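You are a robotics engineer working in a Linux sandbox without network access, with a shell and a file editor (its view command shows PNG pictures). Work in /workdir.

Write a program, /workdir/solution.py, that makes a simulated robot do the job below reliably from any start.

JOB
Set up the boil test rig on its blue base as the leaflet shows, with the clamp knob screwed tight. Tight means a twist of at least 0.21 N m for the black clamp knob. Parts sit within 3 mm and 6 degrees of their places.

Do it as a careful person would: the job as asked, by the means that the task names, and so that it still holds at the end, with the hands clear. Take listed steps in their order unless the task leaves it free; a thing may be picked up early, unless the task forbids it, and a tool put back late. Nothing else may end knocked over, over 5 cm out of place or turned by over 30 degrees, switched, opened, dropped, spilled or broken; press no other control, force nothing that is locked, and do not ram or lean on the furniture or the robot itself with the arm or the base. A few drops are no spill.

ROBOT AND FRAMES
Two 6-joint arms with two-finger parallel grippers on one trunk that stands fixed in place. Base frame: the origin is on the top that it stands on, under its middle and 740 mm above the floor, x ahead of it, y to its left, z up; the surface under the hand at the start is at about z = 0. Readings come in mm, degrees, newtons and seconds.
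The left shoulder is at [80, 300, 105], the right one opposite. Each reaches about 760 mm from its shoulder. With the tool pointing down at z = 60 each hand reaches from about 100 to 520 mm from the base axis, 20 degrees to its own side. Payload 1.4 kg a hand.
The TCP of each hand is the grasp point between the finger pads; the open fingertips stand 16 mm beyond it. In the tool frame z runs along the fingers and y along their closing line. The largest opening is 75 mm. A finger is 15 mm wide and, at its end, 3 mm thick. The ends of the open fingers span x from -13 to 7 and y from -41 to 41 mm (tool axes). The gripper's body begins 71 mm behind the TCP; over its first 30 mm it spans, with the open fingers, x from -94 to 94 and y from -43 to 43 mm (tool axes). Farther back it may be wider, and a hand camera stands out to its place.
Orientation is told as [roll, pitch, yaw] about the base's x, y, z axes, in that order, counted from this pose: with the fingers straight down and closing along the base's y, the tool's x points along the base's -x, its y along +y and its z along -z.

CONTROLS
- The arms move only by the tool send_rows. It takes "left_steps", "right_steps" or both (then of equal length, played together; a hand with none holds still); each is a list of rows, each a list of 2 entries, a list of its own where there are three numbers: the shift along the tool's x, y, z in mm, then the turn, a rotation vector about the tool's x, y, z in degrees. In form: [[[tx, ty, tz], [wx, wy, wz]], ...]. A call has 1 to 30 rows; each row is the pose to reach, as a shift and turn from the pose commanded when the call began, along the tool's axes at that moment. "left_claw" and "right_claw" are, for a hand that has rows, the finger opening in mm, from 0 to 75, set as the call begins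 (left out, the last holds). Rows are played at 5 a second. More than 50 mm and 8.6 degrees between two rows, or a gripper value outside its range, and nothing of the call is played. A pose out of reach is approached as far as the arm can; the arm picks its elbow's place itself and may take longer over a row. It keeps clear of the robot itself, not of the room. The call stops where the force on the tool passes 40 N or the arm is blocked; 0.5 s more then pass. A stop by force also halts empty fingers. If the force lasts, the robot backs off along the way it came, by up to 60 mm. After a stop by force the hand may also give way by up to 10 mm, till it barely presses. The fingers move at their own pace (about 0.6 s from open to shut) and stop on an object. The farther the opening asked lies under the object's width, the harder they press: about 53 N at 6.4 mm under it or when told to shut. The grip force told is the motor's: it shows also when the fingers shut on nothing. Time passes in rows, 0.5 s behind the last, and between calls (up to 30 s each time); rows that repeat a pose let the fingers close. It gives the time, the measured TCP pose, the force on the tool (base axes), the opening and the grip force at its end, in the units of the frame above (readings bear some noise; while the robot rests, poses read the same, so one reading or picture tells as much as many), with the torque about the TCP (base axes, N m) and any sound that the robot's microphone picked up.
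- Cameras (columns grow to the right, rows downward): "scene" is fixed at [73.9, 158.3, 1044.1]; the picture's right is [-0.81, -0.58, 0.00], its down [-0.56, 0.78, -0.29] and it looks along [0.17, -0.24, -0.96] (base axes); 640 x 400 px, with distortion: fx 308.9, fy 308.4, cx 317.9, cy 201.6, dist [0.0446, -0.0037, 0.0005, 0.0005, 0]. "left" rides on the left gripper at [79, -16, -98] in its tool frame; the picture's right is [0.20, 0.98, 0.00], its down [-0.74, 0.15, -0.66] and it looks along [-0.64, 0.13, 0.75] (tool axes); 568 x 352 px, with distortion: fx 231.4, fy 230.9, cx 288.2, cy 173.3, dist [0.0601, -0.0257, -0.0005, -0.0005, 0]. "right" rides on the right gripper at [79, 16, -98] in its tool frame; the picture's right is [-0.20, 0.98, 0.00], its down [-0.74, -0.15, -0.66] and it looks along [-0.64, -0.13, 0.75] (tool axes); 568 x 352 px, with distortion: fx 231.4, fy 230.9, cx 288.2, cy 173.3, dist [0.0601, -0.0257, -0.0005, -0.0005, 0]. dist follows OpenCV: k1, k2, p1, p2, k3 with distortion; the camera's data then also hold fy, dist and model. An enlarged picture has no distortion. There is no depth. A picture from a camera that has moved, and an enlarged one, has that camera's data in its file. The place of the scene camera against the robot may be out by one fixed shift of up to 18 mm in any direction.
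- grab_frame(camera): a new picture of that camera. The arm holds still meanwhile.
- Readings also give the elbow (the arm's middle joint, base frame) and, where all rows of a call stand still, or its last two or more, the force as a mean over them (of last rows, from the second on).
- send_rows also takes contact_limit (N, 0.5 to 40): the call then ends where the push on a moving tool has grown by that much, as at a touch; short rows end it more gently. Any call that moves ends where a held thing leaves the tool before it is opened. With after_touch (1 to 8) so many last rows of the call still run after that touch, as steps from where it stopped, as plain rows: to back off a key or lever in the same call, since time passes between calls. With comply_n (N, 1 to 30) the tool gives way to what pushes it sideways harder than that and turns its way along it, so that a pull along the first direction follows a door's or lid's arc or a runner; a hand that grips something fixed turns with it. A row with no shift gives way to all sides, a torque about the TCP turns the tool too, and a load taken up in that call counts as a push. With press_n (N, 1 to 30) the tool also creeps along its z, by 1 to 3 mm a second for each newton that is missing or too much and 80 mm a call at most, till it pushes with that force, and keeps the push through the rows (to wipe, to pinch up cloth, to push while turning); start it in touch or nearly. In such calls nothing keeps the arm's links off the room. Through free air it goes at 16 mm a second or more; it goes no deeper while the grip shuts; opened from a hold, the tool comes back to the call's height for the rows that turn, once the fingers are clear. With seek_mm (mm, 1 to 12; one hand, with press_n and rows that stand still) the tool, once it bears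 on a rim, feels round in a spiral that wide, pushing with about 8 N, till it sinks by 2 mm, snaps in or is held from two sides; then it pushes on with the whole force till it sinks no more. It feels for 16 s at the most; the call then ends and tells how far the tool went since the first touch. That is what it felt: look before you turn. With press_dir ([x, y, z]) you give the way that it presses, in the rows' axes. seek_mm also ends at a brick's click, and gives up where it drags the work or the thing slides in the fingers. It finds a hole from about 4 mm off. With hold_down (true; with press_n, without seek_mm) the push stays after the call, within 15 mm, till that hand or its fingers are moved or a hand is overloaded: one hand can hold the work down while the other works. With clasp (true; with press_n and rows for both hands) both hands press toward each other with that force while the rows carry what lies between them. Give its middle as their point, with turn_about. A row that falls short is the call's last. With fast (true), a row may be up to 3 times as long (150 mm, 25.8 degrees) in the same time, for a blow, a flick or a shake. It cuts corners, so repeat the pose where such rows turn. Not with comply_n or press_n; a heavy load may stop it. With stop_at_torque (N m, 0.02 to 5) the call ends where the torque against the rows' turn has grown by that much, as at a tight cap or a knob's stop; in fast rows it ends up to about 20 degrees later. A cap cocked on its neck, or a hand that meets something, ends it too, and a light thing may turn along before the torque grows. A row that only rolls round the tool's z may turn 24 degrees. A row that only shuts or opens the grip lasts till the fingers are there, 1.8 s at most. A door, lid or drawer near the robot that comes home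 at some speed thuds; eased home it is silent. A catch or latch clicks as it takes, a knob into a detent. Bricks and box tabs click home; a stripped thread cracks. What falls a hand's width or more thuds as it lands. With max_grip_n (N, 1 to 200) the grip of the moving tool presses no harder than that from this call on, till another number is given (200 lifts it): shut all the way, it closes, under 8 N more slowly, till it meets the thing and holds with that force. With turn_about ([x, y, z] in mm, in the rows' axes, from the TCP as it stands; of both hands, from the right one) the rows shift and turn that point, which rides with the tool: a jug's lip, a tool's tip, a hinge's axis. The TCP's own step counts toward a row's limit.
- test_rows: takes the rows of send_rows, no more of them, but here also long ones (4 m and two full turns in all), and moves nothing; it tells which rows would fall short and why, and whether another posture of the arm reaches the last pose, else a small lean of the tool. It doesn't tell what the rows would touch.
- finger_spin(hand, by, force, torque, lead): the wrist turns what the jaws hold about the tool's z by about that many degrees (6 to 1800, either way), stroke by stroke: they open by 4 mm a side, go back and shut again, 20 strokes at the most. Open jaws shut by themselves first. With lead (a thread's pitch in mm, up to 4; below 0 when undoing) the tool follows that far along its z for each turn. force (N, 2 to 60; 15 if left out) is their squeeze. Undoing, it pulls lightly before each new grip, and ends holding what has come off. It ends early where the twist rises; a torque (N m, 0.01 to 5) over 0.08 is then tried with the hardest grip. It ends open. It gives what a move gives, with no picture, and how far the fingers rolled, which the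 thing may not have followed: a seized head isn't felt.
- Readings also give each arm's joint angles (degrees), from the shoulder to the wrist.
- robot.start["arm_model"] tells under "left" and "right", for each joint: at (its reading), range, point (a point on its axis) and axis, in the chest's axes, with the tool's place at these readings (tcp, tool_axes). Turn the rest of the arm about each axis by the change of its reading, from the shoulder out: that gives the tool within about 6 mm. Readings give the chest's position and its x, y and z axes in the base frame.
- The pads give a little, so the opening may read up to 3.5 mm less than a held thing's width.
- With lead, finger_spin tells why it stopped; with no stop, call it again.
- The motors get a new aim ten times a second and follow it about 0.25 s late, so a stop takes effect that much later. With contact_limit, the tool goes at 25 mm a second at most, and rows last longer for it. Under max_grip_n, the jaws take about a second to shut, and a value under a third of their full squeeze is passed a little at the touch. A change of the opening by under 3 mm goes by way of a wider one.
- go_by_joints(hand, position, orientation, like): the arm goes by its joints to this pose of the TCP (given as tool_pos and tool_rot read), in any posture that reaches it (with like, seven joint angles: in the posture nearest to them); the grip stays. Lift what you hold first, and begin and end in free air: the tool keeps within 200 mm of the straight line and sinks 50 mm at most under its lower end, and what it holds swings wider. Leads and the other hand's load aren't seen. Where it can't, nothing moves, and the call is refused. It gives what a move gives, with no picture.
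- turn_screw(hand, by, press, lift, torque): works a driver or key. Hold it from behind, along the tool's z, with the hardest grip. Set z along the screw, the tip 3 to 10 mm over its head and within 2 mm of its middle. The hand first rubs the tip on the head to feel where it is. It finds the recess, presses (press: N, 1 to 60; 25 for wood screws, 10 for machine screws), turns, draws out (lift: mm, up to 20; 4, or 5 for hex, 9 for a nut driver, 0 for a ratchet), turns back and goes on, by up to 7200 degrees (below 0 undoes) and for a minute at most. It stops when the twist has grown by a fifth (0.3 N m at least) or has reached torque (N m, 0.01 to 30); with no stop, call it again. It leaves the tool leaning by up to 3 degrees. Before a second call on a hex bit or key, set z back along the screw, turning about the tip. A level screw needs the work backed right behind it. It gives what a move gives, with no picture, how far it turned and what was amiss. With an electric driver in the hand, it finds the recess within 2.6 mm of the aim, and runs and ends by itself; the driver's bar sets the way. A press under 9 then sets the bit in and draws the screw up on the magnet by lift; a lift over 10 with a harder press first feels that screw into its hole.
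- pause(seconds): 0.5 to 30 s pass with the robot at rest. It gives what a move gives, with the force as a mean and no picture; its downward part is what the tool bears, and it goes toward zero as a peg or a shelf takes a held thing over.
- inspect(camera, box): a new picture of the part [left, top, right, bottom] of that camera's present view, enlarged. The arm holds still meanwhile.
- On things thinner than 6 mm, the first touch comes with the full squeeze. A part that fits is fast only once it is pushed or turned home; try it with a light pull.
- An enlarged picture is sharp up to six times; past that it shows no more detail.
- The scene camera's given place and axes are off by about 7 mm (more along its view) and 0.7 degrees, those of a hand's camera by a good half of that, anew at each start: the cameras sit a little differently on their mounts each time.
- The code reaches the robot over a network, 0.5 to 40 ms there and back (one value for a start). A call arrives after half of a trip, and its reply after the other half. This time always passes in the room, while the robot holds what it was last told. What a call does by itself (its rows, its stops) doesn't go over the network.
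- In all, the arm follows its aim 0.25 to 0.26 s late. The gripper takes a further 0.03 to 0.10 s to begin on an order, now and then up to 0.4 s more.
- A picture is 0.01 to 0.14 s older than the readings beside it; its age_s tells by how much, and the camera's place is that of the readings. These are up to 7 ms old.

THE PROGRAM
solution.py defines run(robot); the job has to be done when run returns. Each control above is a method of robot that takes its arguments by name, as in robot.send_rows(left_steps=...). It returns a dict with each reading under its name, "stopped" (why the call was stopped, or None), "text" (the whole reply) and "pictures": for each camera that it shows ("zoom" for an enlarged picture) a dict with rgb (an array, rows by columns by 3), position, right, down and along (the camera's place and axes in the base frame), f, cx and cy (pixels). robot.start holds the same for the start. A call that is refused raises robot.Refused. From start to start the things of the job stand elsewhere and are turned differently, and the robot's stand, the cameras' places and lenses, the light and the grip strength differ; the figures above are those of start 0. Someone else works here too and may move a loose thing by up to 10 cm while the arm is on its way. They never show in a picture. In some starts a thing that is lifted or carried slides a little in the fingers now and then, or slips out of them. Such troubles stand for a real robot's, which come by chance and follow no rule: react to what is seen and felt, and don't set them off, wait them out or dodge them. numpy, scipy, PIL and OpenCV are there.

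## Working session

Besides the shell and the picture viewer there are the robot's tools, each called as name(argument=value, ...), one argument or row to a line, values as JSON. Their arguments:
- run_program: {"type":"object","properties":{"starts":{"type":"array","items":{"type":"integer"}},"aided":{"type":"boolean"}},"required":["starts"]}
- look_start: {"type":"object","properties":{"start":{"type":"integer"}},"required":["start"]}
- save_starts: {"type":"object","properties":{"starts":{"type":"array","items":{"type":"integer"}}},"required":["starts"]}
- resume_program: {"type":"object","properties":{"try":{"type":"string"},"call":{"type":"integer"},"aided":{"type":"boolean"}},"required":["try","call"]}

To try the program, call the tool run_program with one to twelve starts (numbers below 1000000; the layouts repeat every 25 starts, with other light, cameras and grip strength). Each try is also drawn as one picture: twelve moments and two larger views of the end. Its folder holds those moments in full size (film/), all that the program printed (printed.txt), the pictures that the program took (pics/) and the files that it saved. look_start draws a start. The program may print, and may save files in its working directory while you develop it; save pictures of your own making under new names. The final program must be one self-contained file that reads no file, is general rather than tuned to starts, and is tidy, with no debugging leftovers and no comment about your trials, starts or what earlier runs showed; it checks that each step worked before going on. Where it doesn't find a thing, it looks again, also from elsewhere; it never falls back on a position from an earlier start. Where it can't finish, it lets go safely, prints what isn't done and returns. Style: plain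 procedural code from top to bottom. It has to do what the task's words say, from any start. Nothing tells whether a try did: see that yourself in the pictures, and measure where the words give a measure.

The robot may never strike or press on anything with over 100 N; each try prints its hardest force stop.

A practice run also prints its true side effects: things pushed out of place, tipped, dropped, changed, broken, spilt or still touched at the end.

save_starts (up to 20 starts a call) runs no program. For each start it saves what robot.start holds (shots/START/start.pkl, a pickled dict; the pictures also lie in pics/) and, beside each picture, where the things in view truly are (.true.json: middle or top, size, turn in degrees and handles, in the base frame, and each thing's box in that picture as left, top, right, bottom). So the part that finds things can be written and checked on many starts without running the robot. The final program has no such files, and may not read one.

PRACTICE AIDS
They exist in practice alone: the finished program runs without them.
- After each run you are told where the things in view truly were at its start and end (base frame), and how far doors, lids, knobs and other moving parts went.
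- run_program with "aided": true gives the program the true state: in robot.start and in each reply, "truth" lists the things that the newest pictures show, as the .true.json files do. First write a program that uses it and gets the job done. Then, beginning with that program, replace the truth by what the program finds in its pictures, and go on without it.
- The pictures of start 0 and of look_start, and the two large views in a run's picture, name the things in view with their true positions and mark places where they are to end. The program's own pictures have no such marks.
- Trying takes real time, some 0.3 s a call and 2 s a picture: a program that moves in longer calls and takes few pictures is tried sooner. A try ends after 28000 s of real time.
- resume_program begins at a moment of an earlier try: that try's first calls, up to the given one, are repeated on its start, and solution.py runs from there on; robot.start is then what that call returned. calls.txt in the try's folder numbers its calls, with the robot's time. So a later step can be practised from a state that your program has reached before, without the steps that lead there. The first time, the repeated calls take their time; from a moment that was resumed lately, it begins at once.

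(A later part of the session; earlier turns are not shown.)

```bash
cd /workdir; echo == 73; cut -c1-190 runs/035_start73/out.txt | head -24; echo == 71; grep -n -E '!|STOP|screen' runs/035_start71/out.txt | cut -c1-190 | head -24; echo == 52;  grep -n -E '!|STOP|thermo' runs/035_start52/out.txt | cut -c1-190 | head -14; echo == 51; grep -v 'wide trim' runs/035_start51/out.txt | sed -n '/probe arm/,$p' | cut -c1-210 | head -30
```

```text
== 73
192.0 [315.71  80.3 ] 15
205 s heat tile r 2.6    ! the heat tile is not where it was
237 s heat tile l 3.3     left -0.6/0 2   seen 0.70 0.94 misfit 0.2 [-0.2  0.2  0.4  0.  -0. ]
310 s burner l 1.5     left -0.1/0 2   seen 0.75 0.88 misfit 0.5 [-0.9  0.4  0.7  0.1  0.1]
376 s wick l 2.7     left -1.4/0 2   seen 0.75 0.74 misfit 0.6 [-0.4  0.3 -0.7  0.1 -0.2]
448 s simmer ring r 0.5    ! the simmer ring lies otherwise than planned
462 s simmer ring r 20.7 regrip 523 s simmer ring r 1.8     held up at 7.5   held up at 6.7   held up at 8.1   held up at 6.2  ! the simmer ring stopped 6 mm short of its seat
   held up at 6.9   held up at 6.5   held up at 6.3   held up at 6.7  ! the simmer ring stopped 7 mm short of its seat
   held up at 6.5   held up at 7.0   held up at 6.7   held up at 7.4  ! the simmer ring stopped 7 mm short of its seat
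   held up at 7.6   held up at 6.6   held up at 7.3   held up at 6.0  ! the simmer ring stopped 6 mm short of its seat
   held up at 6.8   held up at 6.8   held up at 6.7   held up at 7.2  ! the simmer ring stopped 7 mm short of its seat
   held up at 7.2   held up at 6.3   held up at 7.0   held up at 6.4  ! the simmer ring stopped 6 mm short of its seat
   held up at 6.5   held up at 7.3   held up at 6.2   held up at 6.8  ! the simmer ring stopped 7 mm short of its seat
   held up at 7.1   held up at 7.2   held up at 7.1   held up at 6.3  ! the simmer ring stopped 6 mm short of its seat
   held up at 6.9   held up at 6.9   held up at 6.6   held up at 6.5  ! the simmer ring stopped 7 mm short of its seat
   held up at 6.7   held up at 6.0   held up at 7.4   held up at 5.7  ! the simmer ring stopped 6 mm short of its seat
   held up at 7.9   held up at 6.5   held up at 6.3   held up at 6.5  ! the simmer ring stopped 7 mm short of its seat
   held up at 7.1   held up at 7.1   held up at 5.9   held up at 7.4  ! the simmer ring stopped 7 mm short of its seat
   held up at 8.4   held up at 6.3   held up at 6.8   held up at 7.2  ! the simmer ring stopped 7 mm short of its seat
   held up at 6.9   held up at 6.4   held up at 7.2   held up at 6.3  ! the simmer ring stopped 6 mm short of its seat
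   held up at 7.1   held up at 6.1   held up at 6.0   held up at 7.2  ! the simmer ring stopped 7 mm short of its seat
   held up at 8.1   held up at 6.2   held up at 7.2   held up at 7.8  ! the simmer ring stopped 8 mm short of its seat
   held up at 6.5   held up at 6.9   held up at 7.4   held up at 7.6  ! the simmer ring stopped 8 mm short of its seat
   held up at 7.5   held up at 5.5   held up at 7.6   held up at 6.8  ! the simmer ring stopped 7 mm short of its seat
== 71
6:  ! there is no way to take the spacer
8:545 s pot ring r 7.1    ! the pot ring has slid in the fingers
10:  ! there is no way to take the spacer
11:  ! the spacer is out of reach
12:  ! there is no way to take the spacer
13:  ! the spacer is out of reach
14:  ! there is no way to take the spacer
15:  ! the spacer is out of reach
16:  ! there is no way to take the spacer
17:  ! the spacer is out of reach
18:  ! there is no way to take the spacer
19:  ! the spacer is out of reach
20:  ! there is no way to take the spacer
21:  ! the spacer is out of reach
22:  ! there is no way to take the spacer
23:  ! the spacer is out of reach
24:  ! there is no way to take the spacer
25:  ! the spacer is out of reach
26:  ! there is no way to take the spacer
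27:  ! the spacer is out of reach
28:  ! there is no way to take the spacer
29:  ! the spacer is out of reach
30:  ! there is no way to take the spacer
31:  ! the spacer is out of reach
== 52
20:1567 s thermometer l 2.8    ! the thermometer has slid in the fingers
21:   held up at 74.1   held up at 72.0   held up at 38.4   left 38.4/0 2  ! the thermometer is not in its seat
22:  ! there is no way to take the thermometer
23:  ! the thermometer is out of reach
24:  ! there is no way to take the thermometer
25:  ! the thermometer is out of reach
26:  ! there is no way to take the thermometer
27:  ! the thermometer is out of reach
28:  ! there is no way to take the thermometer
29:  ! the thermometer is out of reach
30:  ! there is no way to take the thermometer
31:  ! the thermometer is out of reach
32:  ! there is no way to take the thermometer
33:  ! the thermometer is out of reach
== 51
1119 s probe arm r 6.9 regrip   ! the probe arm lies otherwise than planned
1136 s probe arm r 6.7 regrip   ! the probe arm lies otherwise than planned
1153 s probe arm r 6.2 regrip   ! the probe arm lies otherwise than planned
1173 s probe arm r 7.9 regrip   ! the probe arm lies otherwise than planned
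1192 s probe arm r 8.3 regrip 1248 s probe arm l 2.4    ! the probe arm slipped out of the fingers
1277 s probe arm l 2.3     left 0.4/0 2   seen 0.81 0.96 misfit 0.9 [-0.1  0.9  0.3  0.1  2.5  1.3]
1341 s knob r 1.5     left -1.5/0 2   seen 0.63 1.00 misfit 0.5 [ 0.1 -0.8 -1.1  2.3  0.7]
1401 s strokes of 90 right cost 5.5
   firm 23 [0.5  0.47 0.65] z 183.6
   firm 10 [0.6 0.7] z 183.4
1916 s thermometer r 3.6     left -0.3/0 2   seen 0.69 0.61 misfit 0.5 [ 0.3 -0.6  1.   2.  -0.6]
1980 s draft screen l 0.5    ! the draft screen has slid in the fingers
   left 0.2/0 2   seen 0.84 0.77 misfit 0.2 [-0.4 -0.3  0.3  0.  -0.1  0. ]
2054 s draft screen r 1.2     held up at 6.0   left -0.5/0 2   seen 0.77 0.76 misfit 0.2 [ 0.4  0.2  0.4 -0.1 -0.   0.3]
cpu 330
```

```bash
cd /workdir && grep -E '!|STOP|cut' runs/035_start{75,91,70,72,74,51,59,60,62}/out.txt | cut -c10-170
```

```text
start75/out.txt:527 s spacer r 5.6    STOP 548.7 ['follow', 'glide', 'lift'] stopped in row 6 (right hand): the held thing left the tool; the commanded pose is n
start75/out.txt:  ! the spacer slipped out of the fingers
start75/out.txt:702 s pot ring r 6.1 regrip   ! the pot ring is not where it was
start75/out.txt:  ! there is no way to take the pot
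start75/out.txt:  ! the pot is out of reach
start75/out.txt:  ! there is no way to take the pot
start75/out.txt:  ! the pot is out of reach
start75/out.txt:  ! there is no way to take the pot
start75/out.txt:  ! the pot is out of reach
start75/out.txt:  ! there is no way to take the pot
start75/out.txt:  ! the pot is out of reach
start75/out.txt:  ! there is no way to take the pot
start75/out.txt:  ! the pot is out of reach
start75/out.txt:  ! there is no way to take the pot
start75/out.txt:  ! the pot is out of reach
start91/out.txt:766 s pot r 1.4    ! the pot is not where it was
start91/out.txt:  ! there is no way to take the draft screen
start70/out.txt:830 s bung l 3.2    ! the bung is not where it was
start70/out.txt:1505 s thermometer r 10.0 regrip   STOP 1534.0 ['follow', 'glide', 'take'] None
start70/out.txt:1683 s draft screen l 4.4    STOP 1709.5 ['follow', 'glide', 'lift'] stopped in row 6 (left hand): the held thing left the tool; the commanded po
start70/out.txt:  ! the draft screen slipped out of the fingers
start70/out.txt:  ! the draft screen is not in its seat
start70/out.txt:1735 s draft screen r 1.6    ! the draft screen is not where it was
start70/out.txt:1750 s draft screen l 4.1    ! the draft screen has slid in the fingers
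start70/out.txt:  ! the draft screen cannot reach its slot in this hold
start72/out.txt:932 s probe arm r 5.9 regrip   ! the probe arm lies otherwise than planned
start74/out.txt:442 s spacer r 3.7     held up at 147.2   held up at 148.0   held up at 149.0  ! the spacer has slid in the fingers
start74/out.txt:947 s bung r 2.8    ! the bung is not where it was
start74/out.txt:  ! the thermometer sits askew
start51/out.txt:152 s heat tile l 2.6    STOP 190.3 ['travel', 'take_view', 'post_witness'] None
start51/out.txt:  !    left -0.8/0 2   seen 0.70 1.00 misfit 0.3 [ 0.7 -0.1  0.3 -0.2  0. ]
start51/out.txt:225 s burner r 1.7    ! the burner slipped out of the fingers
start51/out.txt:  STOP 254.7 ['travel', 'go_home', 'take_view'] stopped in row 1 (right hand): the held thing left the tool; the commanded pose is now the measur
start51/out.txt:  ! 274 s burner l 1.9    ! the burner lies otherwise than planned
start51/out.txt:574 s pot ring r 29.6 regrip   ! the pot ring is not where it was
start51/out.txt:602 s pot ring r 6.2 regrip   ! the fingers could not get round the pot ring
start51/out.txt:635 s pot ring r 6.8 regrip   STOP 657.9 ['follow', 'glide', 'take'] stopped in row 3 (right hand): the force on the tool passed its limit at 42 
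start51/out.txt:  ! the fingers could not get round the pot ring
start51/out.txt:666 s pot ring r 6.6 regrip   ! the pot ring lies otherwise than planned
start51/out.txt:1119 s probe arm r 6.9 regrip   ! the probe arm lies otherwise than planned
start51/out.txt:1136 s probe arm r 6.7 regrip   ! the probe arm lies otherwise than planned
start51/out.txt:1153 s probe arm r 6.2 regrip   ! the probe arm lies otherwise than planned
start51/out.txt:1173 s probe arm r 7.9 regrip   ! the probe arm lies otherwise than planned
start51/out.txt:1192 s probe arm r 8.3 regrip 1248 s probe arm l 2.4    ! the probe arm slipped out of the fingers
start51/out.txt:1980 s draft screen l 0.5    ! the draft screen has slid in the fingers
start59/out.txt:1028 s knob l 0.3    ! the knob is not where it was
start59/out.txt:1062 s knob r 1.6     held up at 3.7   held up at 3.7   held up at 2.9   held up at 3.3  ! the knob stopped 3 mm short of its seat
start60/out.txt:1692 s draft screen r 2.4    ! the fingers could not get round the draft screen
start62/out.txt:355 s simmer ring l 0.7    ! the simmer ring lies otherwise than planned
start62/out.txt:1499 s thermometer r 1.4    ! the thermometer lies otherwise than planned
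```

```bash
cd /workdir && ls && wc -l src/*.py && ls runs | tail -30 && nproc && df -h . | tail -1
```

```text
exp
mk.sh
pics
runs
shots
solution.py
src
start0
w
   186 src/a_kin.py
    96 src/b_mesh.py
   172 src/c_fit.py
   141 src/d_parts.py
   168 src/e_space.py
   201 src/f_motion.py
   276 src/g_view.py
   218 src/h_survey.py
   178 src/i_plan.py
   597 src/j_hand.py
    13 src/z_run.py
  2246 total
032_start35
032_start37
032_start41
032_start42
032_start46
033_start27
034_start50
034_start53
034_start55
034_start57
034_start58
034_start61
034_start63
034_start64
034_start65
034_start66
034_start68
034_start69
035_start51
035_start52
035_start59
035_start60
035_start62
035_start70
035_start71
035_start72
035_start73
035_start74
035_start75
035_start91
2
/dev/vda        252G  7.5G   74G  10% /
```

```bash
cd /workdir && cat src/j_hand.py
```

```text
# ---------------------------------------------------------------- watching closely
# A track is what is known of one shape's pose: the pose and the information on it, kept up from picture to picture.

def new_track(shape, T, point, mm, degrees):
    """A track that is loose by so much along and about the axes of T's frame, at this point of that frame."""
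    R, lever = T[:3, :3], point - apply(T, shape["middle"])
    rows = np.block([[R, np.radians(np.cross(R.T, lever)).T], [0 * R, R]])
    no_spin = np.diag([0, 0, 0, 0, 0, 20 * shape.get("round", False)])
    return Record(shape=shape, pose=T, known=rows.T @ held_by(mm, degrees) @ rows + no_spin, share=0.0, in_view=0.0)


def refit(track, sights, mm, count=400, tries=1):
    """Bring the track up to these sights, seeking its edges within about so many millimetres, from so many first guesses."""
    pic, C, _ = sights[0]
    middle = track.shape["middle"]
    per_mm = pic["f"] / norm(apply(track.pose, middle) - C[:3, 3])
    reach = np.geomspace(max(mm * per_mm, 3), max(0.5 * per_mm, 2), 4)

    def merit(fit):
        gone = nudge_of(inverse(track.pose) @ fit.pose, middle)
        return fit.share - 0.004 * gone @ track.known @ gone

    starts = SCATTER[:tries] @ np.linalg.cholesky(np.linalg.inv(track.known)).T
    fit = max((fit_pose(track.shape, track.pose, sights, track.known, reach, count, start) for start in starts), key=merit)
    track.share, track.in_view = fit.share, fit.in_view
    if fit.share > SEEN:
        track.pose = fit.pose
        track.known = np.linalg.inv(np.linalg.inv(track.known + fit.told) + np.linalg.inv(held_by(0.4, 0.25)))
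    return fit.share > SEEN


def missing(track):
    return track.share < SEEN and track.in_view > 0.3


SEEN = 0.42
SCATTER = np.vstack([np.zeros(6), np.kron(np.random.default_rng(0).normal(size=(30, 6)), [[1.2], [-1.2]])])


def box_around(kind, T, margin):
    skin = apply(T, kind.skin)
    return corners_around((skin.min(0) + skin.max(0)) / 2, np.ptp(skin, axis=0) / 2 + margin)


def hold_track(arm, looseness=1.0):
    return new_track(arm.load.kind.shape, arm.hold, PINCH, looseness * np.array([1.5, 0.8, 1.5]), looseness * np.array([1.5, 4, 2]))


def watch_hold(job, arm, track, pics):
    """See how the hand holds its load; if that matches worse than before, it may have slid, and is sought more widely."""
    back = inverse(tool_pose(job, arm))
    sights = [(pic, back @ C, [(shape, back @ T) for shape, T in blockers]) for pic, C, blockers in sights_of(job, pics, arm.load)]
    usual = track.share or 0.68
    refit(track, sights, 3, tries=3 if track.share else 9)
    for looseness, poor in ((3, usual - 0.08), (8, SEEN + 0.06)):
        if track.share < poor:
            wide = hold_track(arm, looseness)
            refit(wide, sights, 4, tries=33)
            track = wide if wide.share > max(track.share + 0.06, SEEN) else track
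    if missing(track) and arm.load.kind is SCREEN:
        lose_load(job, arm)
    arm.hold = track.pose
    return track


# ---------------------------------------------------------------- watching the rig
# A camera tells little along its line of sight, so the free hand watches from the side. While the hands work at the
# rig, each arm's frame is trimmed till the rig lies in its pictures where it is held to be.

SWAYING = (POT_RING, POT, LID, BUNG, PROBE_ARM, KNOB, THERMOMETER)
RIG_CORNERS = corners_around((0, 0, 95), (67, 100, 95))


def trim(job, arm, pics, things):
    """Set the arm's frame, and with it these pictures of its camera, right by the base and the things on it.

    Where that matches badly, the base may have been pushed over the board, and is sought more widely.
    """
    back, sights = inverse(job.base.pose), sights_of(job, pics, job.base, *things)
    shape = mesh(*[placed(back @ thing.pose, solid) for thing in (job.base, *things) for solid in thing.kind.solids])
    track = arm.rig or new_track(shape, job.base.pose, tool_pose(job, arm)[:3, 3], 2.0, (0.35, 0.35, 0.6))
    track.shape, track.pose = shape, job.base.pose
    refit(track, sights, 2.5 if arm.rig else 5, 1200)
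    if track.share < 0.58 and track.in_view > 0.1:
        wide = new_track(shape, job.base.pose, apply(job.base.pose, (*POST, 80)), (7, 7, 1.5), (0.3, 0.3, 4))
        if refit(wide, sights, 6, 300, 41) and refit(wide, sights, 2.5, 1200) and wide.share > track.share + 0.06:
            track = wide
    arm.rig, shift = track, job.base.pose @ inverse(track.pose)
    arm.foot = shift @ arm.foot
    for pic in pics:
        pic["pose"] = shift @ pic["pose"]


def end_trims(job):
    """Undo the trims. The base is loose, so most of what they agree on is taken for a move of its own."""
    middle = apply(job.base.pose, BASE.middle)
    seen = [nudge_of(FOOT[arm.hand] @ inverse(arm.foot), middle) for arm in job.arms.values() if arm.rig]
    if seen:
        move = np.mean(seen, 0) * (1, 1, 0, 0, 0, 1)
        shift = nudge(move * np.clip(norm(move) / 5, 0.5, 1), middle)
        for thing in (job.base, *job.mounted):
            thing.pose = shift @ thing.pose
    for arm in job.arms.values():
        arm.foot, arm.rig = FOOT[arm.hand], None


def review(job, pics, things):
    """See anew how these mounted things sit, each starting from where the thing that bears it now is."""
    before = {thing: thing.pose for thing in (job.base, *job.mounted)}
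    for thing, step in zip(job.mounted, LEAFLET_STEPS):
        bearer = receiver(job, step)
        if thing in things:
            thing.pose = bearer.pose @ between(step.seat, inverse(before[bearer]) @ thing.pose, 0.7)
            track = new_track(thing.kind.shape, thing.pose, thing.pose[:3, 3], (0.6, 0.6, 1.5 if step.kind is KNOB else 0.5), (1.2, 1.2, 2))
            if refit(track, sights_of(job, pics, thing), 2.5, 300) and track.in_view > 0.15:
                thing.pose = track.pose


def watch_rig(job, viewers, points, anew):
    """Close pictures of the points from these hands, in trimmed frames; anew, the things that can sway are reviewed too."""
    close, swaying = [], [thing for thing in job.mounted if thing.kind in SWAYING]
    for arm in viewers:
        for holder in filter(lambda holder: holder.load, job.arms.values()):
            holder.load.pose = tool_pose(job, holder) @ holder.hold
        pics = [look(job, arm, points), look(job, arm, apply(job.base.pose, RIG_CORNERS))]
        if anew and swaying and arm is not viewers[-1]:
            trim(job, arm, pics, [thing for thing in job.mounted if thing not in swaying])
            review(job, pics, swaying)
        trim(job, arm, pics, job.mounted)
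        close.append(pics[0])
    return [{**pic, "grippers": grippers_of(job)} for pic in close]


def post_witness(job, arm, points, tools):
    """Bring the other hand to where it sees the points from the side, clear of this arm at those tool poses.

    Gives the arms to look with, this one last.
    """
    middle = points.mean(0)
    own = unit(apply(tools[0], arm.given_mount[:3, 3]) - middle)

    def liking(_, q, eyes):
        ways = eyes - middle
        across = np.linalg.norm(np.cross(unit(ways), own), axis=1)
        return 5 * np.minimum(across, 0.9) - np.abs(elevation(ways) - 30) / 20 - np.abs(np.linalg.norm(ways, axis=1) - 250) / 100

    keep_off = [b for T in tools for b in arm_blocks(arm, solve_joints(arm.foot, T), opening_of(job, arm) + RELEASE_GAP)]
    try:
        return [take_view(job, best_views(job, [other_arm(job, arm)], points, liking, keep_off=keep_off, margin=28), False), arm]
    except Trouble:
        go_home(job, other_arm(job, arm))
        return [arm]


# ---------------------------------------------------------------- taking and setting down

def pinch_height(job, arm):
    return apply(tool_pose(job, arm), PINCH)[2]


def lead_of(job, arm):
    """How far the aim lies below the hand; it grows as the hand presses down."""
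    return np.diff(apply(chain(arm.foot, np.array([arm.aim, read_joints(job, arm)]))[-1], PINCH)[:, 2])[0]


def lift(job, arm, T):
    if not glide(job, arm, T, 14.0):
        glide(job, arm, T, 14.0)


def over(thing, T, tool):
    """The tool drawn up along its pads till its fingertips are well clear of the thing at T."""
    depth = apply(T, thing.kind.skin)[:, 2].max() - apply(tool, PINCH)[2]
    return shifted(tool, max(BENCH_RISES[0], depth + 20) * upward(tool))


def take(job, thing, plan):
    """Come down on the thing, following it in the pictures, and lift it as far as planned."""
    arm, kind, up = plan.arm, thing.kind, upward(plan.tool)
    tool_on_part, planned, clear = inverse(thing.pose) @ plan.tool, plan.tool, over(thing, thing.pose, plan.tool)
    go_home(job, other_arm(job, arm))
    travel(job, arm, solve_joints(arm.foot, clear), plan.width + TAKE_GAP)
    tilt = 1.0 if abs(wrap(angle_between(thing.pose[:3, 2], Z), 90)) < 3 and len(leanings(job, thing.pose[:3, 3], kind.radius)) == 1 else 5.0
    track = new_track(kind.shape, thing.pose, apply(thing.pose, kind.middle), (4, 4, 2), (tilt, tilt, 6))
    try:
        for rise in (28, 17, 11):
            pic = look(job, arm, box_around(kind, thing.pose, 12))
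            refit(track, sights_of(job, [pic], thing), 3, tries=17 if rise > 20 else 3)
            if missing(track) and (rise > 20 or track.share < 0.3):
                forget(job, thing, apply(thing.pose, kind.middle), "is not where it was")
            thing.pose = track.pose
            if max(np.divide(gap(thing.pose @ tool_on_part, planned), (10, 10))) > 1:
                raise Trouble(f"the {kind.name} lies otherwise than planned")
            glide(job, arm, shifted(thing.pose @ tool_on_part, rise * up), 10.0)
        for rise in (7.5, 4.5, 2, 0):
            glide(job, arm, shifted(thing.pose @ tool_on_part, rise * up))
        if max(np.divide(gap(tool_pose(job, arm), thing.pose @ tool_on_part), (4, 3))) > 1:
            raise Trouble(f"the fingers could not get round the {kind.name}")
        set_claw(job, arm, 0)
        if not -4.5 < opening_of(job, arm) - plan.width < 2.5:
            set_claw(job, arm, plan.width + TAKE_GAP)
            raise Trouble(f"the fingers missed the {kind.name}")
        arm.load, arm.hold, arm.held_width, thing.held = thing, inverse(tool_pose(job, arm)) @ thing.pose, opening_of(job, arm), True
        arm.hold[1, 3] -= (arm.hold @ np.append(apply(tool_on_part, PINCH), 1))[1]
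        arm.grip_width = plan.width
    finally:
        if not (arm.load and plan.in_place):
            lift(job, arm, clear)
    check_hold(job, arm)


def lower(job, arm, T, rises, steer_down_to, push=5.0):
    """Step down through the rises over the tool pose T till something holds the hand up; tells the rise left."""
    start, goal, arm.slack = lead_of(job, arm), apply(T, PINCH)[2], arm.aim - read_joints(job, arm)
    for before, rise in zip([pinch_height(job, arm) - goal, *rises], rises):
        height = pinch_height(job, arm)
        if rise >= steer_down_to:
            done = glide(job, arm, shifted(T, rise * Z), 6.0)
        else:
            done = trace(job, arm, shifted(T, np.linspace(before * Z, rise * Z, 2 + int(abs(before - rise) / 6))))
        check_hold(job, arm)
        start += np.clip(lead_of(job, arm) - start, 0, 0.1 * abs(height - pinch_height(job, arm)))
        if not done or lead_of(job, arm) - start > push:
            break
    return pinch_height(job, arm) - goal


def let_go(job, arm):
    """Take the push off, and open the fingers just enough."""
    relax(job, arm)
    thing = arm.load
    thing.pose, thing.held, arm.load = tool_pose(job, arm) @ arm.hold, False, None
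    set_claw(job, arm, arm.grip_width + RELEASE_GAP)


def set_down(job, arm, tool):
    """Put what the hand holds on the bench, with the tool at about that pose."""
    clear = over(arm.load, tool @ arm.hold, tool)
    travel(job, arm, solve_joints(arm.foot, clear))
    try:
        lower(job, arm, tool, (20, 9, 5, 2, -1, -3, -5), 2, 3.0)
        let_go(job, arm)
        set_claw(job, arm, arm.grip_width + TAKE_GAP)
    finally:
        lift(job, arm, clear)


# ---------------------------------------------------------------- seating a part

def as_seated(job, step, T):
    """Of the poses that are just like T for the step's part, the one that is turned most like its seat."""
    poses = T @ step.kind.same
    return poses[(poses[:, :3, :3] * seat_of(job, step)[:3, :3]).sum((1, 2)).argmax()]


def at_seat(job, step, T):
    """Is the step's part, at this pose, on its way in?"""
    off = inverse(seat_of(job, step)) @ as_seated(job, step, T)
    return norm(off[:2, 3]) < 7 and -5 < off[2, 3] < step.entry + 6 and angle_between(off[:3, 2], Z) < 12


def misfit(job, step, T):
    """How badly the step's part sits at this pose; up to 1 is good, and 1.35 about the most that will do."""
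    seat = receiver(job, step).pose @ step.seat
    point = 90 * X if step.kind in (POT_RING, PROBE_ARM) else step.kind.foot if step.kind is SCREEN else step.kind.middle
    height, tilt = apply(inverse(seat), T[:3, 3])[2], angle_between(T[:3, 2], seat[:3, 2])
    from_place, from_best = (norm((apply(T, point) - apply(goal, point))[:2]) for goal in (place_of(job, step), seat_of(job, step)))
    aside = min(from_place, from_best + 1)
    return max((height if step.kind is KNOB else abs(height)) / (3.2 if step.kind is PROBE_ARM else 2.2), tilt / 4.5, aside / 2.2)


def put_in(job, arm, step, viewers, drop):
    """Line up what the hand holds by the pictures and lower it; where it is held up, look again and try once more."""
    planned, track = seat_of(job, step) @ inverse(arm.hold), hold_track(arm)
    height = pinch_height(job, arm) - apply(planned, PINCH)[2]
    halts = step.entry + np.array([15, 8, 5.5]) if height > step.entry + 10 else [min(height + 3, step.entry + 5.5)] * 2
    for attempt in range(4):
        for number, rise in enumerate(halts):
            now = tool_pose(job, arm) @ arm.hold
            points = np.vstack([box_around(step.kind, now, 8), box_around(step.kind, shifted(now, -min(rise + 8, 30) * Z), 14)])
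            pics = watch_rig(job, viewers, points, number == 0)
            track = watch_hold(job, arm, track, pics)
            review(job, pics, [receiver(job, step)])
            goal = seat_of(job, step) @ inverse(arm.hold)
            if max(np.divide(gap(goal, planned), (12, 8))) > 1:
                raise Trouble(f"the {step.kind.name} has slid in the fingers")
            glide(job, arm, shifted(goal, rise * Z), 6.0)
            check_hold(job, arm)
        rises = [rise for rise in step.entry + np.r_[3, 0.5, -2, -4.5, -8:-200:-9] if drop + 1.5 < rise < halts[-1]]
        left = lower(job, arm, goal, rises + [drop] + [-1.5, -2.5, -3.5] * int(drop == 0), step.entry - 3, 5.0 + attempt)
        if left < drop + 2.5 or (attempt and left < step.entry - 12):
            return left
        relax(job, arm)
        halts = [min(left + 7, step.entry + 5.5)] * 2
        glide(job, arm, shifted(goal, halts[0] * Z), 6.0)
    raise Trouble(f"the {step.kind.name} stopped {left:.0f} mm short of its seat")


def check_seat(job, step, thing, viewers):
    """Look whether the thing, now free, sits where it should; only then does it count as mounted."""
    guesses, thing.pose = (seat_of(job, step), thing.pose), seat_of(job, step)
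    pics = watch_rig(job, viewers, box_around(step.kind, thing.pose, 22), True)
    tracks = [new_track(step.kind.shape, T, T[:3, 3], mm, 2.5) for T, mm in zip(guesses, (1.2, (2.5, 2.5, 4)))]
    for track, tries in zip(tracks, (5, 13)):
        refit(track, sights_of(job, pics, thing), 2.5, tries=tries)
    track = tracks[int(tracks[1].share > tracks[0].share + 0.05)]
    if track.in_view > 0.15:
        if track.share < SEEN:
            forget(job, thing, thing.pose[:3, 3] * (1, 1, 0), "is not in its seat")
        thing.pose = track.pose
        if misfit(job, step, thing.pose) > job.leeway:
            job.leeway = min(job.leeway + 0.2, 1.6)
            raise Trouble(f"the {step.kind.name} sits askew")
    thing.seated = True
    job.mounted.append(thing)


def seat(job, arm, step, tool, drop):
    """Put what the hand holds into its seat, with the tool ending at about that pose, and see that it sits."""
    thing, place = arm.load, seat_of(job, step)
    arm.hold = inverse(tool) @ as_seated(job, step, tool @ arm.hold)
    top = step.entry + 26
    if at_seat(job, step, tool_pose(job, arm) @ arm.hold):
        top = min(top, pinch_height(job, arm) - apply(tool, PINCH)[2] + BENCH_RISES[0])
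    else:
        go_home(job, other_arm(job, arm))
        travel(job, arm, solve_joints(arm.foot, shifted(tool, top * Z)))
    skin = job.dice.permutation(step.kind.skin)[:12]
    points = np.vstack([apply(shifted(place, (min(top, step.entry) + 8) * Z), skin * (1, 1, 0.3) + 0.7 * step.kind.foot),
                        apply(place, skin[:6] * (1, 1, 0) + (2 * step.kind.middle[2] - step.kind.foot[2] + 4) * Z)])
    viewers = post_witness(job, arm, points, shifted(tool, np.linspace(top * Z, drop * Z, 4)))
    try:
        try:
            check_hold(job, arm)
            left = put_in(job, arm, step, viewers, drop)
            let_go(job, arm)
        except Trouble as trouble:
            if arm.load:
                raise
            print(trouble)
            thing.pose, thing.held = tool_pose(job, arm) @ arm.hold, False
            job.things.append(thing)
            set_claw(job, arm, arm.grip_width + RELEASE_GAP)
        lift(job, arm, shifted(tool_pose(job, arm), min(22, apply(tool, PINCH)[2] + top - pinch_height(job, arm)) * Z))
        arm.rig = None
        check_seat(job, step, thing, viewers)
    finally:
        if not arm.load or top > step.entry + 10:
            lift(job, arm, shifted(tool, top * Z))
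        end_trims(job)


def only_hold(arm):
    return Record(tools=inverse(arm.hold)[None], widths=np.array([arm.grip_width]), costs=np.zeros(1))


def put_aside(job, arm):
    """Set what the hand holds on the bench: at one of the rated stops or, failing these, just as it hangs."""
    thing = arm.load
    tool = best_stop(job, arm, thing, only_hold(arm))[2]
    if tool is None:
        turns = np.array([tool_axes(yaw, 20) for yaw in range(0, 360, 45)]) @ arm.hold[:3, :3]
        job.stops = [(0.0, T) for T in free_places(job, thing, turns)]
        tool = best_stop(job, arm, thing, only_hold(arm))[2]
    if tool is None:
        raise Trouble(f"there is no place to set the {thing.kind.name} down")
    job.stops = []
    set_down(job, arm, tool)


def deliver(job, arm, step):
    """Take what the hand holds to its seat or, if this hold won't do for that, to a stop on the bench."""
    thing = arm.load
    check_hold(job, arm)
    track = watch_hold(job, arm, hold_track(arm), [look(job, arm, box_around(thing.kind, tool_pose(job, arm) @ arm.hold, 14))])
    now = tool_pose(job, arm) @ arm.hold
    if at_seat(job, step, now):
        return seat(job, arm, step, seat_of(job, step) @ inverse(as_seated(job, step, now)) @ tool_pose(job, arm), 0)
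    ways = ways_to_seat(job, arm, thing, only_hold(arm), step)
    if ways.costs[0] < (np.inf if job.direct else REGRIP_COST) and not missing(track):
        return seat(job, arm, step, ways.tools[0], ways.left[0])
    if thing.kind is SCREEN:
        raise Trouble("the draft screen cannot reach its slot in this hold")
    job.stops = job.stops or rate_stops(job, thing, {a: ways_to_seat(job, a, thing, holds_of(a, thing.kind), step).costs for a in job.arms.values()})
    put_aside(job, arm)


# ---------------------------------------------------------------- screwing the knob tight
# The arm cannot point straight down that high, so the hand swings round the stud, stroke by stroke.

KNOB_DOWN = 183.5
FIRM_TWIST = 0.36
USUAL_DRAG = 0.08


def plan_strokes(job, knob):
    """The arm, the tool's pose at the start of a stroke, the width of the knob there, and the stroke's angle."""
    best = Record(cost=np.inf)
    for arm in job.arms.values():
        holds = holds_of(arm, KNOB)
        for stroke in (120, 105, 90, 75, 60, 45):
            ways = ways_at(job, arm, knob, holds, knob.pose, np.array([25.0, 0, -8]), drop=-8, stroke=stroke)
            costs = ways.costs + holds.costs + 400 / stroke
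            if costs.min() < best.cost:
                best = Record(arm=arm, tool=ways.tools[costs.argmin()], width=holds.widths[costs.argmin()], stroke=stroke, cost=costs.min())
    if best.cost == np.inf:
        raise Trouble("there is no way to turn the knob")
    return best


def twist_felt(job, arm, axis):
    lever = (tool_pose(job, arm)[:3, 3] - axis) / 1000
    return job.reading[arm.hand + "_torque"][2] + np.cross(lever, job.reading[arm.hand + "_wrist_force"])[2]


def yielding(job, arm):
    """A level shift that takes off the hand's sideways push on what it grips; the base would slide under little."""
    force = np.multiply(job.reading[arm.hand + "_wrist_force"], (1, 1, 0))
    return 0.45 * unit(force) * np.clip(norm(force) - 1.0, 0, 8)


def turn_once(job, plan, axis, drags, leap):
    """One clockwise stroke in leaps, and in small steps once the knob resists; gives the angle and whether it is firm.

    drags keeps what was felt at each angle before, which is the arm's own friction; only the twist beyond that counts.
    """
    arm, angle, start, twists = plan.arm, 0, tool_pose(job, plan.arm), [0.0]
    while angle < plan.stroke:
        goal = min(angle + 4 if twists[-1] > 0.15 else (angle // leap + 1) * leap, plan.stroke)
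        poses = np.array([turned(start, -Z * a, axis) for a in [*np.linspace(angle, goal, 1 + math.ceil((goal - angle) / 6)), goal]])
        done, angle = trace(job, arm, [poses[0], *shifted(poses[1:], yielding(job, arm))]), goal
        felt, before = twist_felt(job, arm, axis), drags.setdefault(round(angle / 15), [USUAL_DRAG] * 2)
        twists.append(felt - np.median(before))
        before += [felt] if twists[-1] < 0.1 and leap > 10 else []
        if not done or np.mean(twists[-3:]) > FIRM_TWIST or min(twists[-7:]) > 0.7 * FIRM_TWIST:
            return angle, done
    return angle, False


def watch_knob(job, viewers, knob):
    """See how high the knob stands on the stud."""
    end_trims(job)
    rest(job, 1.2)
    pics = watch_rig(job, viewers, box_around(KNOB, knob.pose, 22), False)
    track = new_track(KNOB.shape, knob.pose, knob.pose[:3, 3], (0.4, 0.4, 1.5), 1.0)
    refit(track, sights_of(job, pics, knob), 2, tries=7)
    height = apply(inverse(job.base.pose), track.pose[:3, 3])[2]
    knob.pose = job.base.pose @ pose((*POST, height))
    if missing(track) and height > KNOB_DOWN + 5 and job.setbacks > 1:
        job.mounted.remove(knob)
        forget(job, knob, knob.pose[:3, 3] * (1, 1, 0), "has left the stud")
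    return height


def tighten(job, knob):
    """Turn the knob down its thread till it is home and resists firmly in two strokes running."""
    height = apply(inverse(job.base.pose), knob.pose[:3, 3])[2]
    knob.pose = job.base.pose @ pose((*POST, height))
    plan = plan_strokes(job, knob)
    arm, tool_on_knob, drags = plan.arm, inverse(knob.pose) @ plan.tool, {}
    go_home(job, other_arm(job, arm))
    travel(job, arm, solve_joints(arm.foot, shifted(plan.tool, 25 * Z)), plan.width + TAKE_GAP)
    swept = [turned(shifted(plan.tool, rise * Z), -Z * a, knob.pose[:3, 3]) for rise in (-8, 20) for a in np.linspace(0, plan.stroke, 5)]
    viewers = post_witness(job, arm, apply(knob.pose, corners_around((0, 0, 0), (20, 20, 10))), swept)
    try:
        glide(job, arm, shifted(plan.tool, 14 * Z))
        strayed, firm = 0.0, False
        for stroke in range(round(9 * 360 / plan.stroke)):
            if stroke % 3 == 0 or strayed > 2.2 or firm:
                height = watch_knob(job, viewers, knob)
            start, axis = knob.pose @ tool_on_knob, knob.pose[:3, 3]
            for _ in range(2 + (stroke == 0)):
                glide(job, arm, start)
            set_claw(job, arm, 0)
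            start = tool_pose(job, arm)
            if abs(opening_of(job, arm) - plan.width) > 4 or norm((apply(start, PINCH) - axis)[:2]) > 6:
                raise Trouble("the fingers missed the knob")
            axis = axis + start[:3, 1] * (start[:3, 1] @ (apply(start, PINCH) - axis))
            was_firm = firm
            angle, firm = turn_once(job, plan, axis, drags, 6 if firm else 35 if height > KNOB_DOWN + 3.5 else 15)
            strayed = norm((apply(tool_pose(job, arm), PINCH) - knob.pose[:3, 3])[:2])
            set_claw(job, arm, plan.width + TAKE_GAP)
            if firm and was_firm and height < KNOB_DOWN + 3.5:
                job.tight = True
                return
            trace(job, arm, [turned(start, -Z * a, axis) for a in np.linspace(angle, 0, 1 + math.ceil(angle / 7.5))])
    finally:
        set_claw(job, arm, plan.width + TAKE_GAP)
        lift(job, arm, shifted(tool_pose(job, arm), 25 * Z))
        end_trims(job)
    raise Trouble("the knob did not come tight")


# ---------------------------------------------------------------- the job

def inspect_at(job, place):
    """Look closely from above at what lies at this place."""
    def liking(arm, q, eyes):
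        ways = eyes - place
        return np.minimum(elevation(ways), 68) / 10 - np.abs(np.linalg.norm(ways, axis=1) - 260) / 60

    points = corners_around(place, (55, 55, 0))
    nearest = min(loose(job), key=lambda thing: norm(apply(thing.pose, thing.kind.middle) - place), default=None)
    scan(job, take_view(job, best_views(job, list(job.arms.values()), points, liking, nearest, checks=12)))


def locate(job, kind):
    """The loose things of this kind that were seen just now; looks near, then everywhere, then from other sides."""
    if kind is SCREEN:
        return loose(job, kind) or [new_thing(job, SCREEN, job.bench @ T) for T in HOLDERS]
    for side in (0 * X, 0 * X, Y, -Y, X):
        for thing in loose(job, kind):
            job.last_place = apply(thing.pose, kind.middle)
            inspect_at(job, job.last_place)
            found = [t for t in loose(job, kind) if norm(t.pose[:3, 3] - job.last_place) < 140]
            if found:
                return found
        spots = bench_spots(job)
        if job.last_place is not None:
            spots, job.last_place = spots[np.linalg.norm(spots - job.last_place, axis=1) < 200], None
        survey(job, spots, lambda: loose(job, kind), side)
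    raise Trouble(f"the {kind.name} was not found")


def fetch(job, step):
    """Take the step's part: where it sits askew in its seat, or else from the bench."""
    plans = []
    askew = [thing for thing in loose(job, step.kind) if at_seat(job, step, thing.pose)]
    for thing in askew or locate(job, step.kind):
        try:
            plans.append((plan_take(job, thing, step, bool(askew)), thing, job.stops))
        except Trouble as trouble:
            print(trouble)
    if not plans:
        raise Trouble(f"the {step.kind.name} is out of reach")
    plan, thing, job.stops = min(plans, key=lambda entry: entry[0].cost)
    job.direct = plan.direct
    take(job, thing, plan)


def take_stock(job):
    """Forget where the loose parts lay, and look over the bench till all that are still wanted are found."""
    wanted = [step.kind for step in LEAFLET_STEPS[len(job.mounted):]]
    job.things = [thing for thing in job.things if thing.seated or thing.held or thing.kind is SCREEN]
    survey(job, bench_spots(job), lambda: all(len(loose(job, kind)) >= wanted.count(kind) for kind in wanted if kind in COLOURS))


def holders(job):
    return [arm for arm in job.arms.values() if arm.load]


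def mount(job, step):
    """Carry out one step of the leaflet, starting afresh from how things stand after each setback."""
    job.setbacks, job.leeway = 0, 1.0
    for _ in range(24):
        try:
            if len(job.mounted) > LEAFLET_STEPS.index(step):
                if step.kind is KNOB:
                    tighten(job, job.mounted[-1])
                return
            if holders(job):
                deliver(job, holders(job)[0], step)
            else:
                fetch(job, step)
        except (Trouble, job.robot.Refused) as trouble:
            job.setbacks += 1
            print(trouble)
            if job.setbacks % 6 == 0 and not holders(job):
                take_stock(job)
    raise Trouble(f"the {step.kind.name} could not be put in place")


def get_ready(job):
    raise_hands(job)
    first = find_base(job)
    park_arms(job)
    for arm in (first, other_arm(job, first)):
        calibrate(job, arm)
    find_leaflet(job)
    for T in HOLDERS:
        new_thing(job, SCREEN, job.bench @ T)
    take_stock(job)


def withdraw(job):
    """Set down what a hand still holds, and take both hands away from the rig."""
    for _ in range(3):
        for arm in job.arms.values():
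            try:
                if arm.load:
                    put_aside(job, arm)
                go_home(job, arm)
            except Trouble as trouble:
                job.setbacks += 1
                print(trouble)
```

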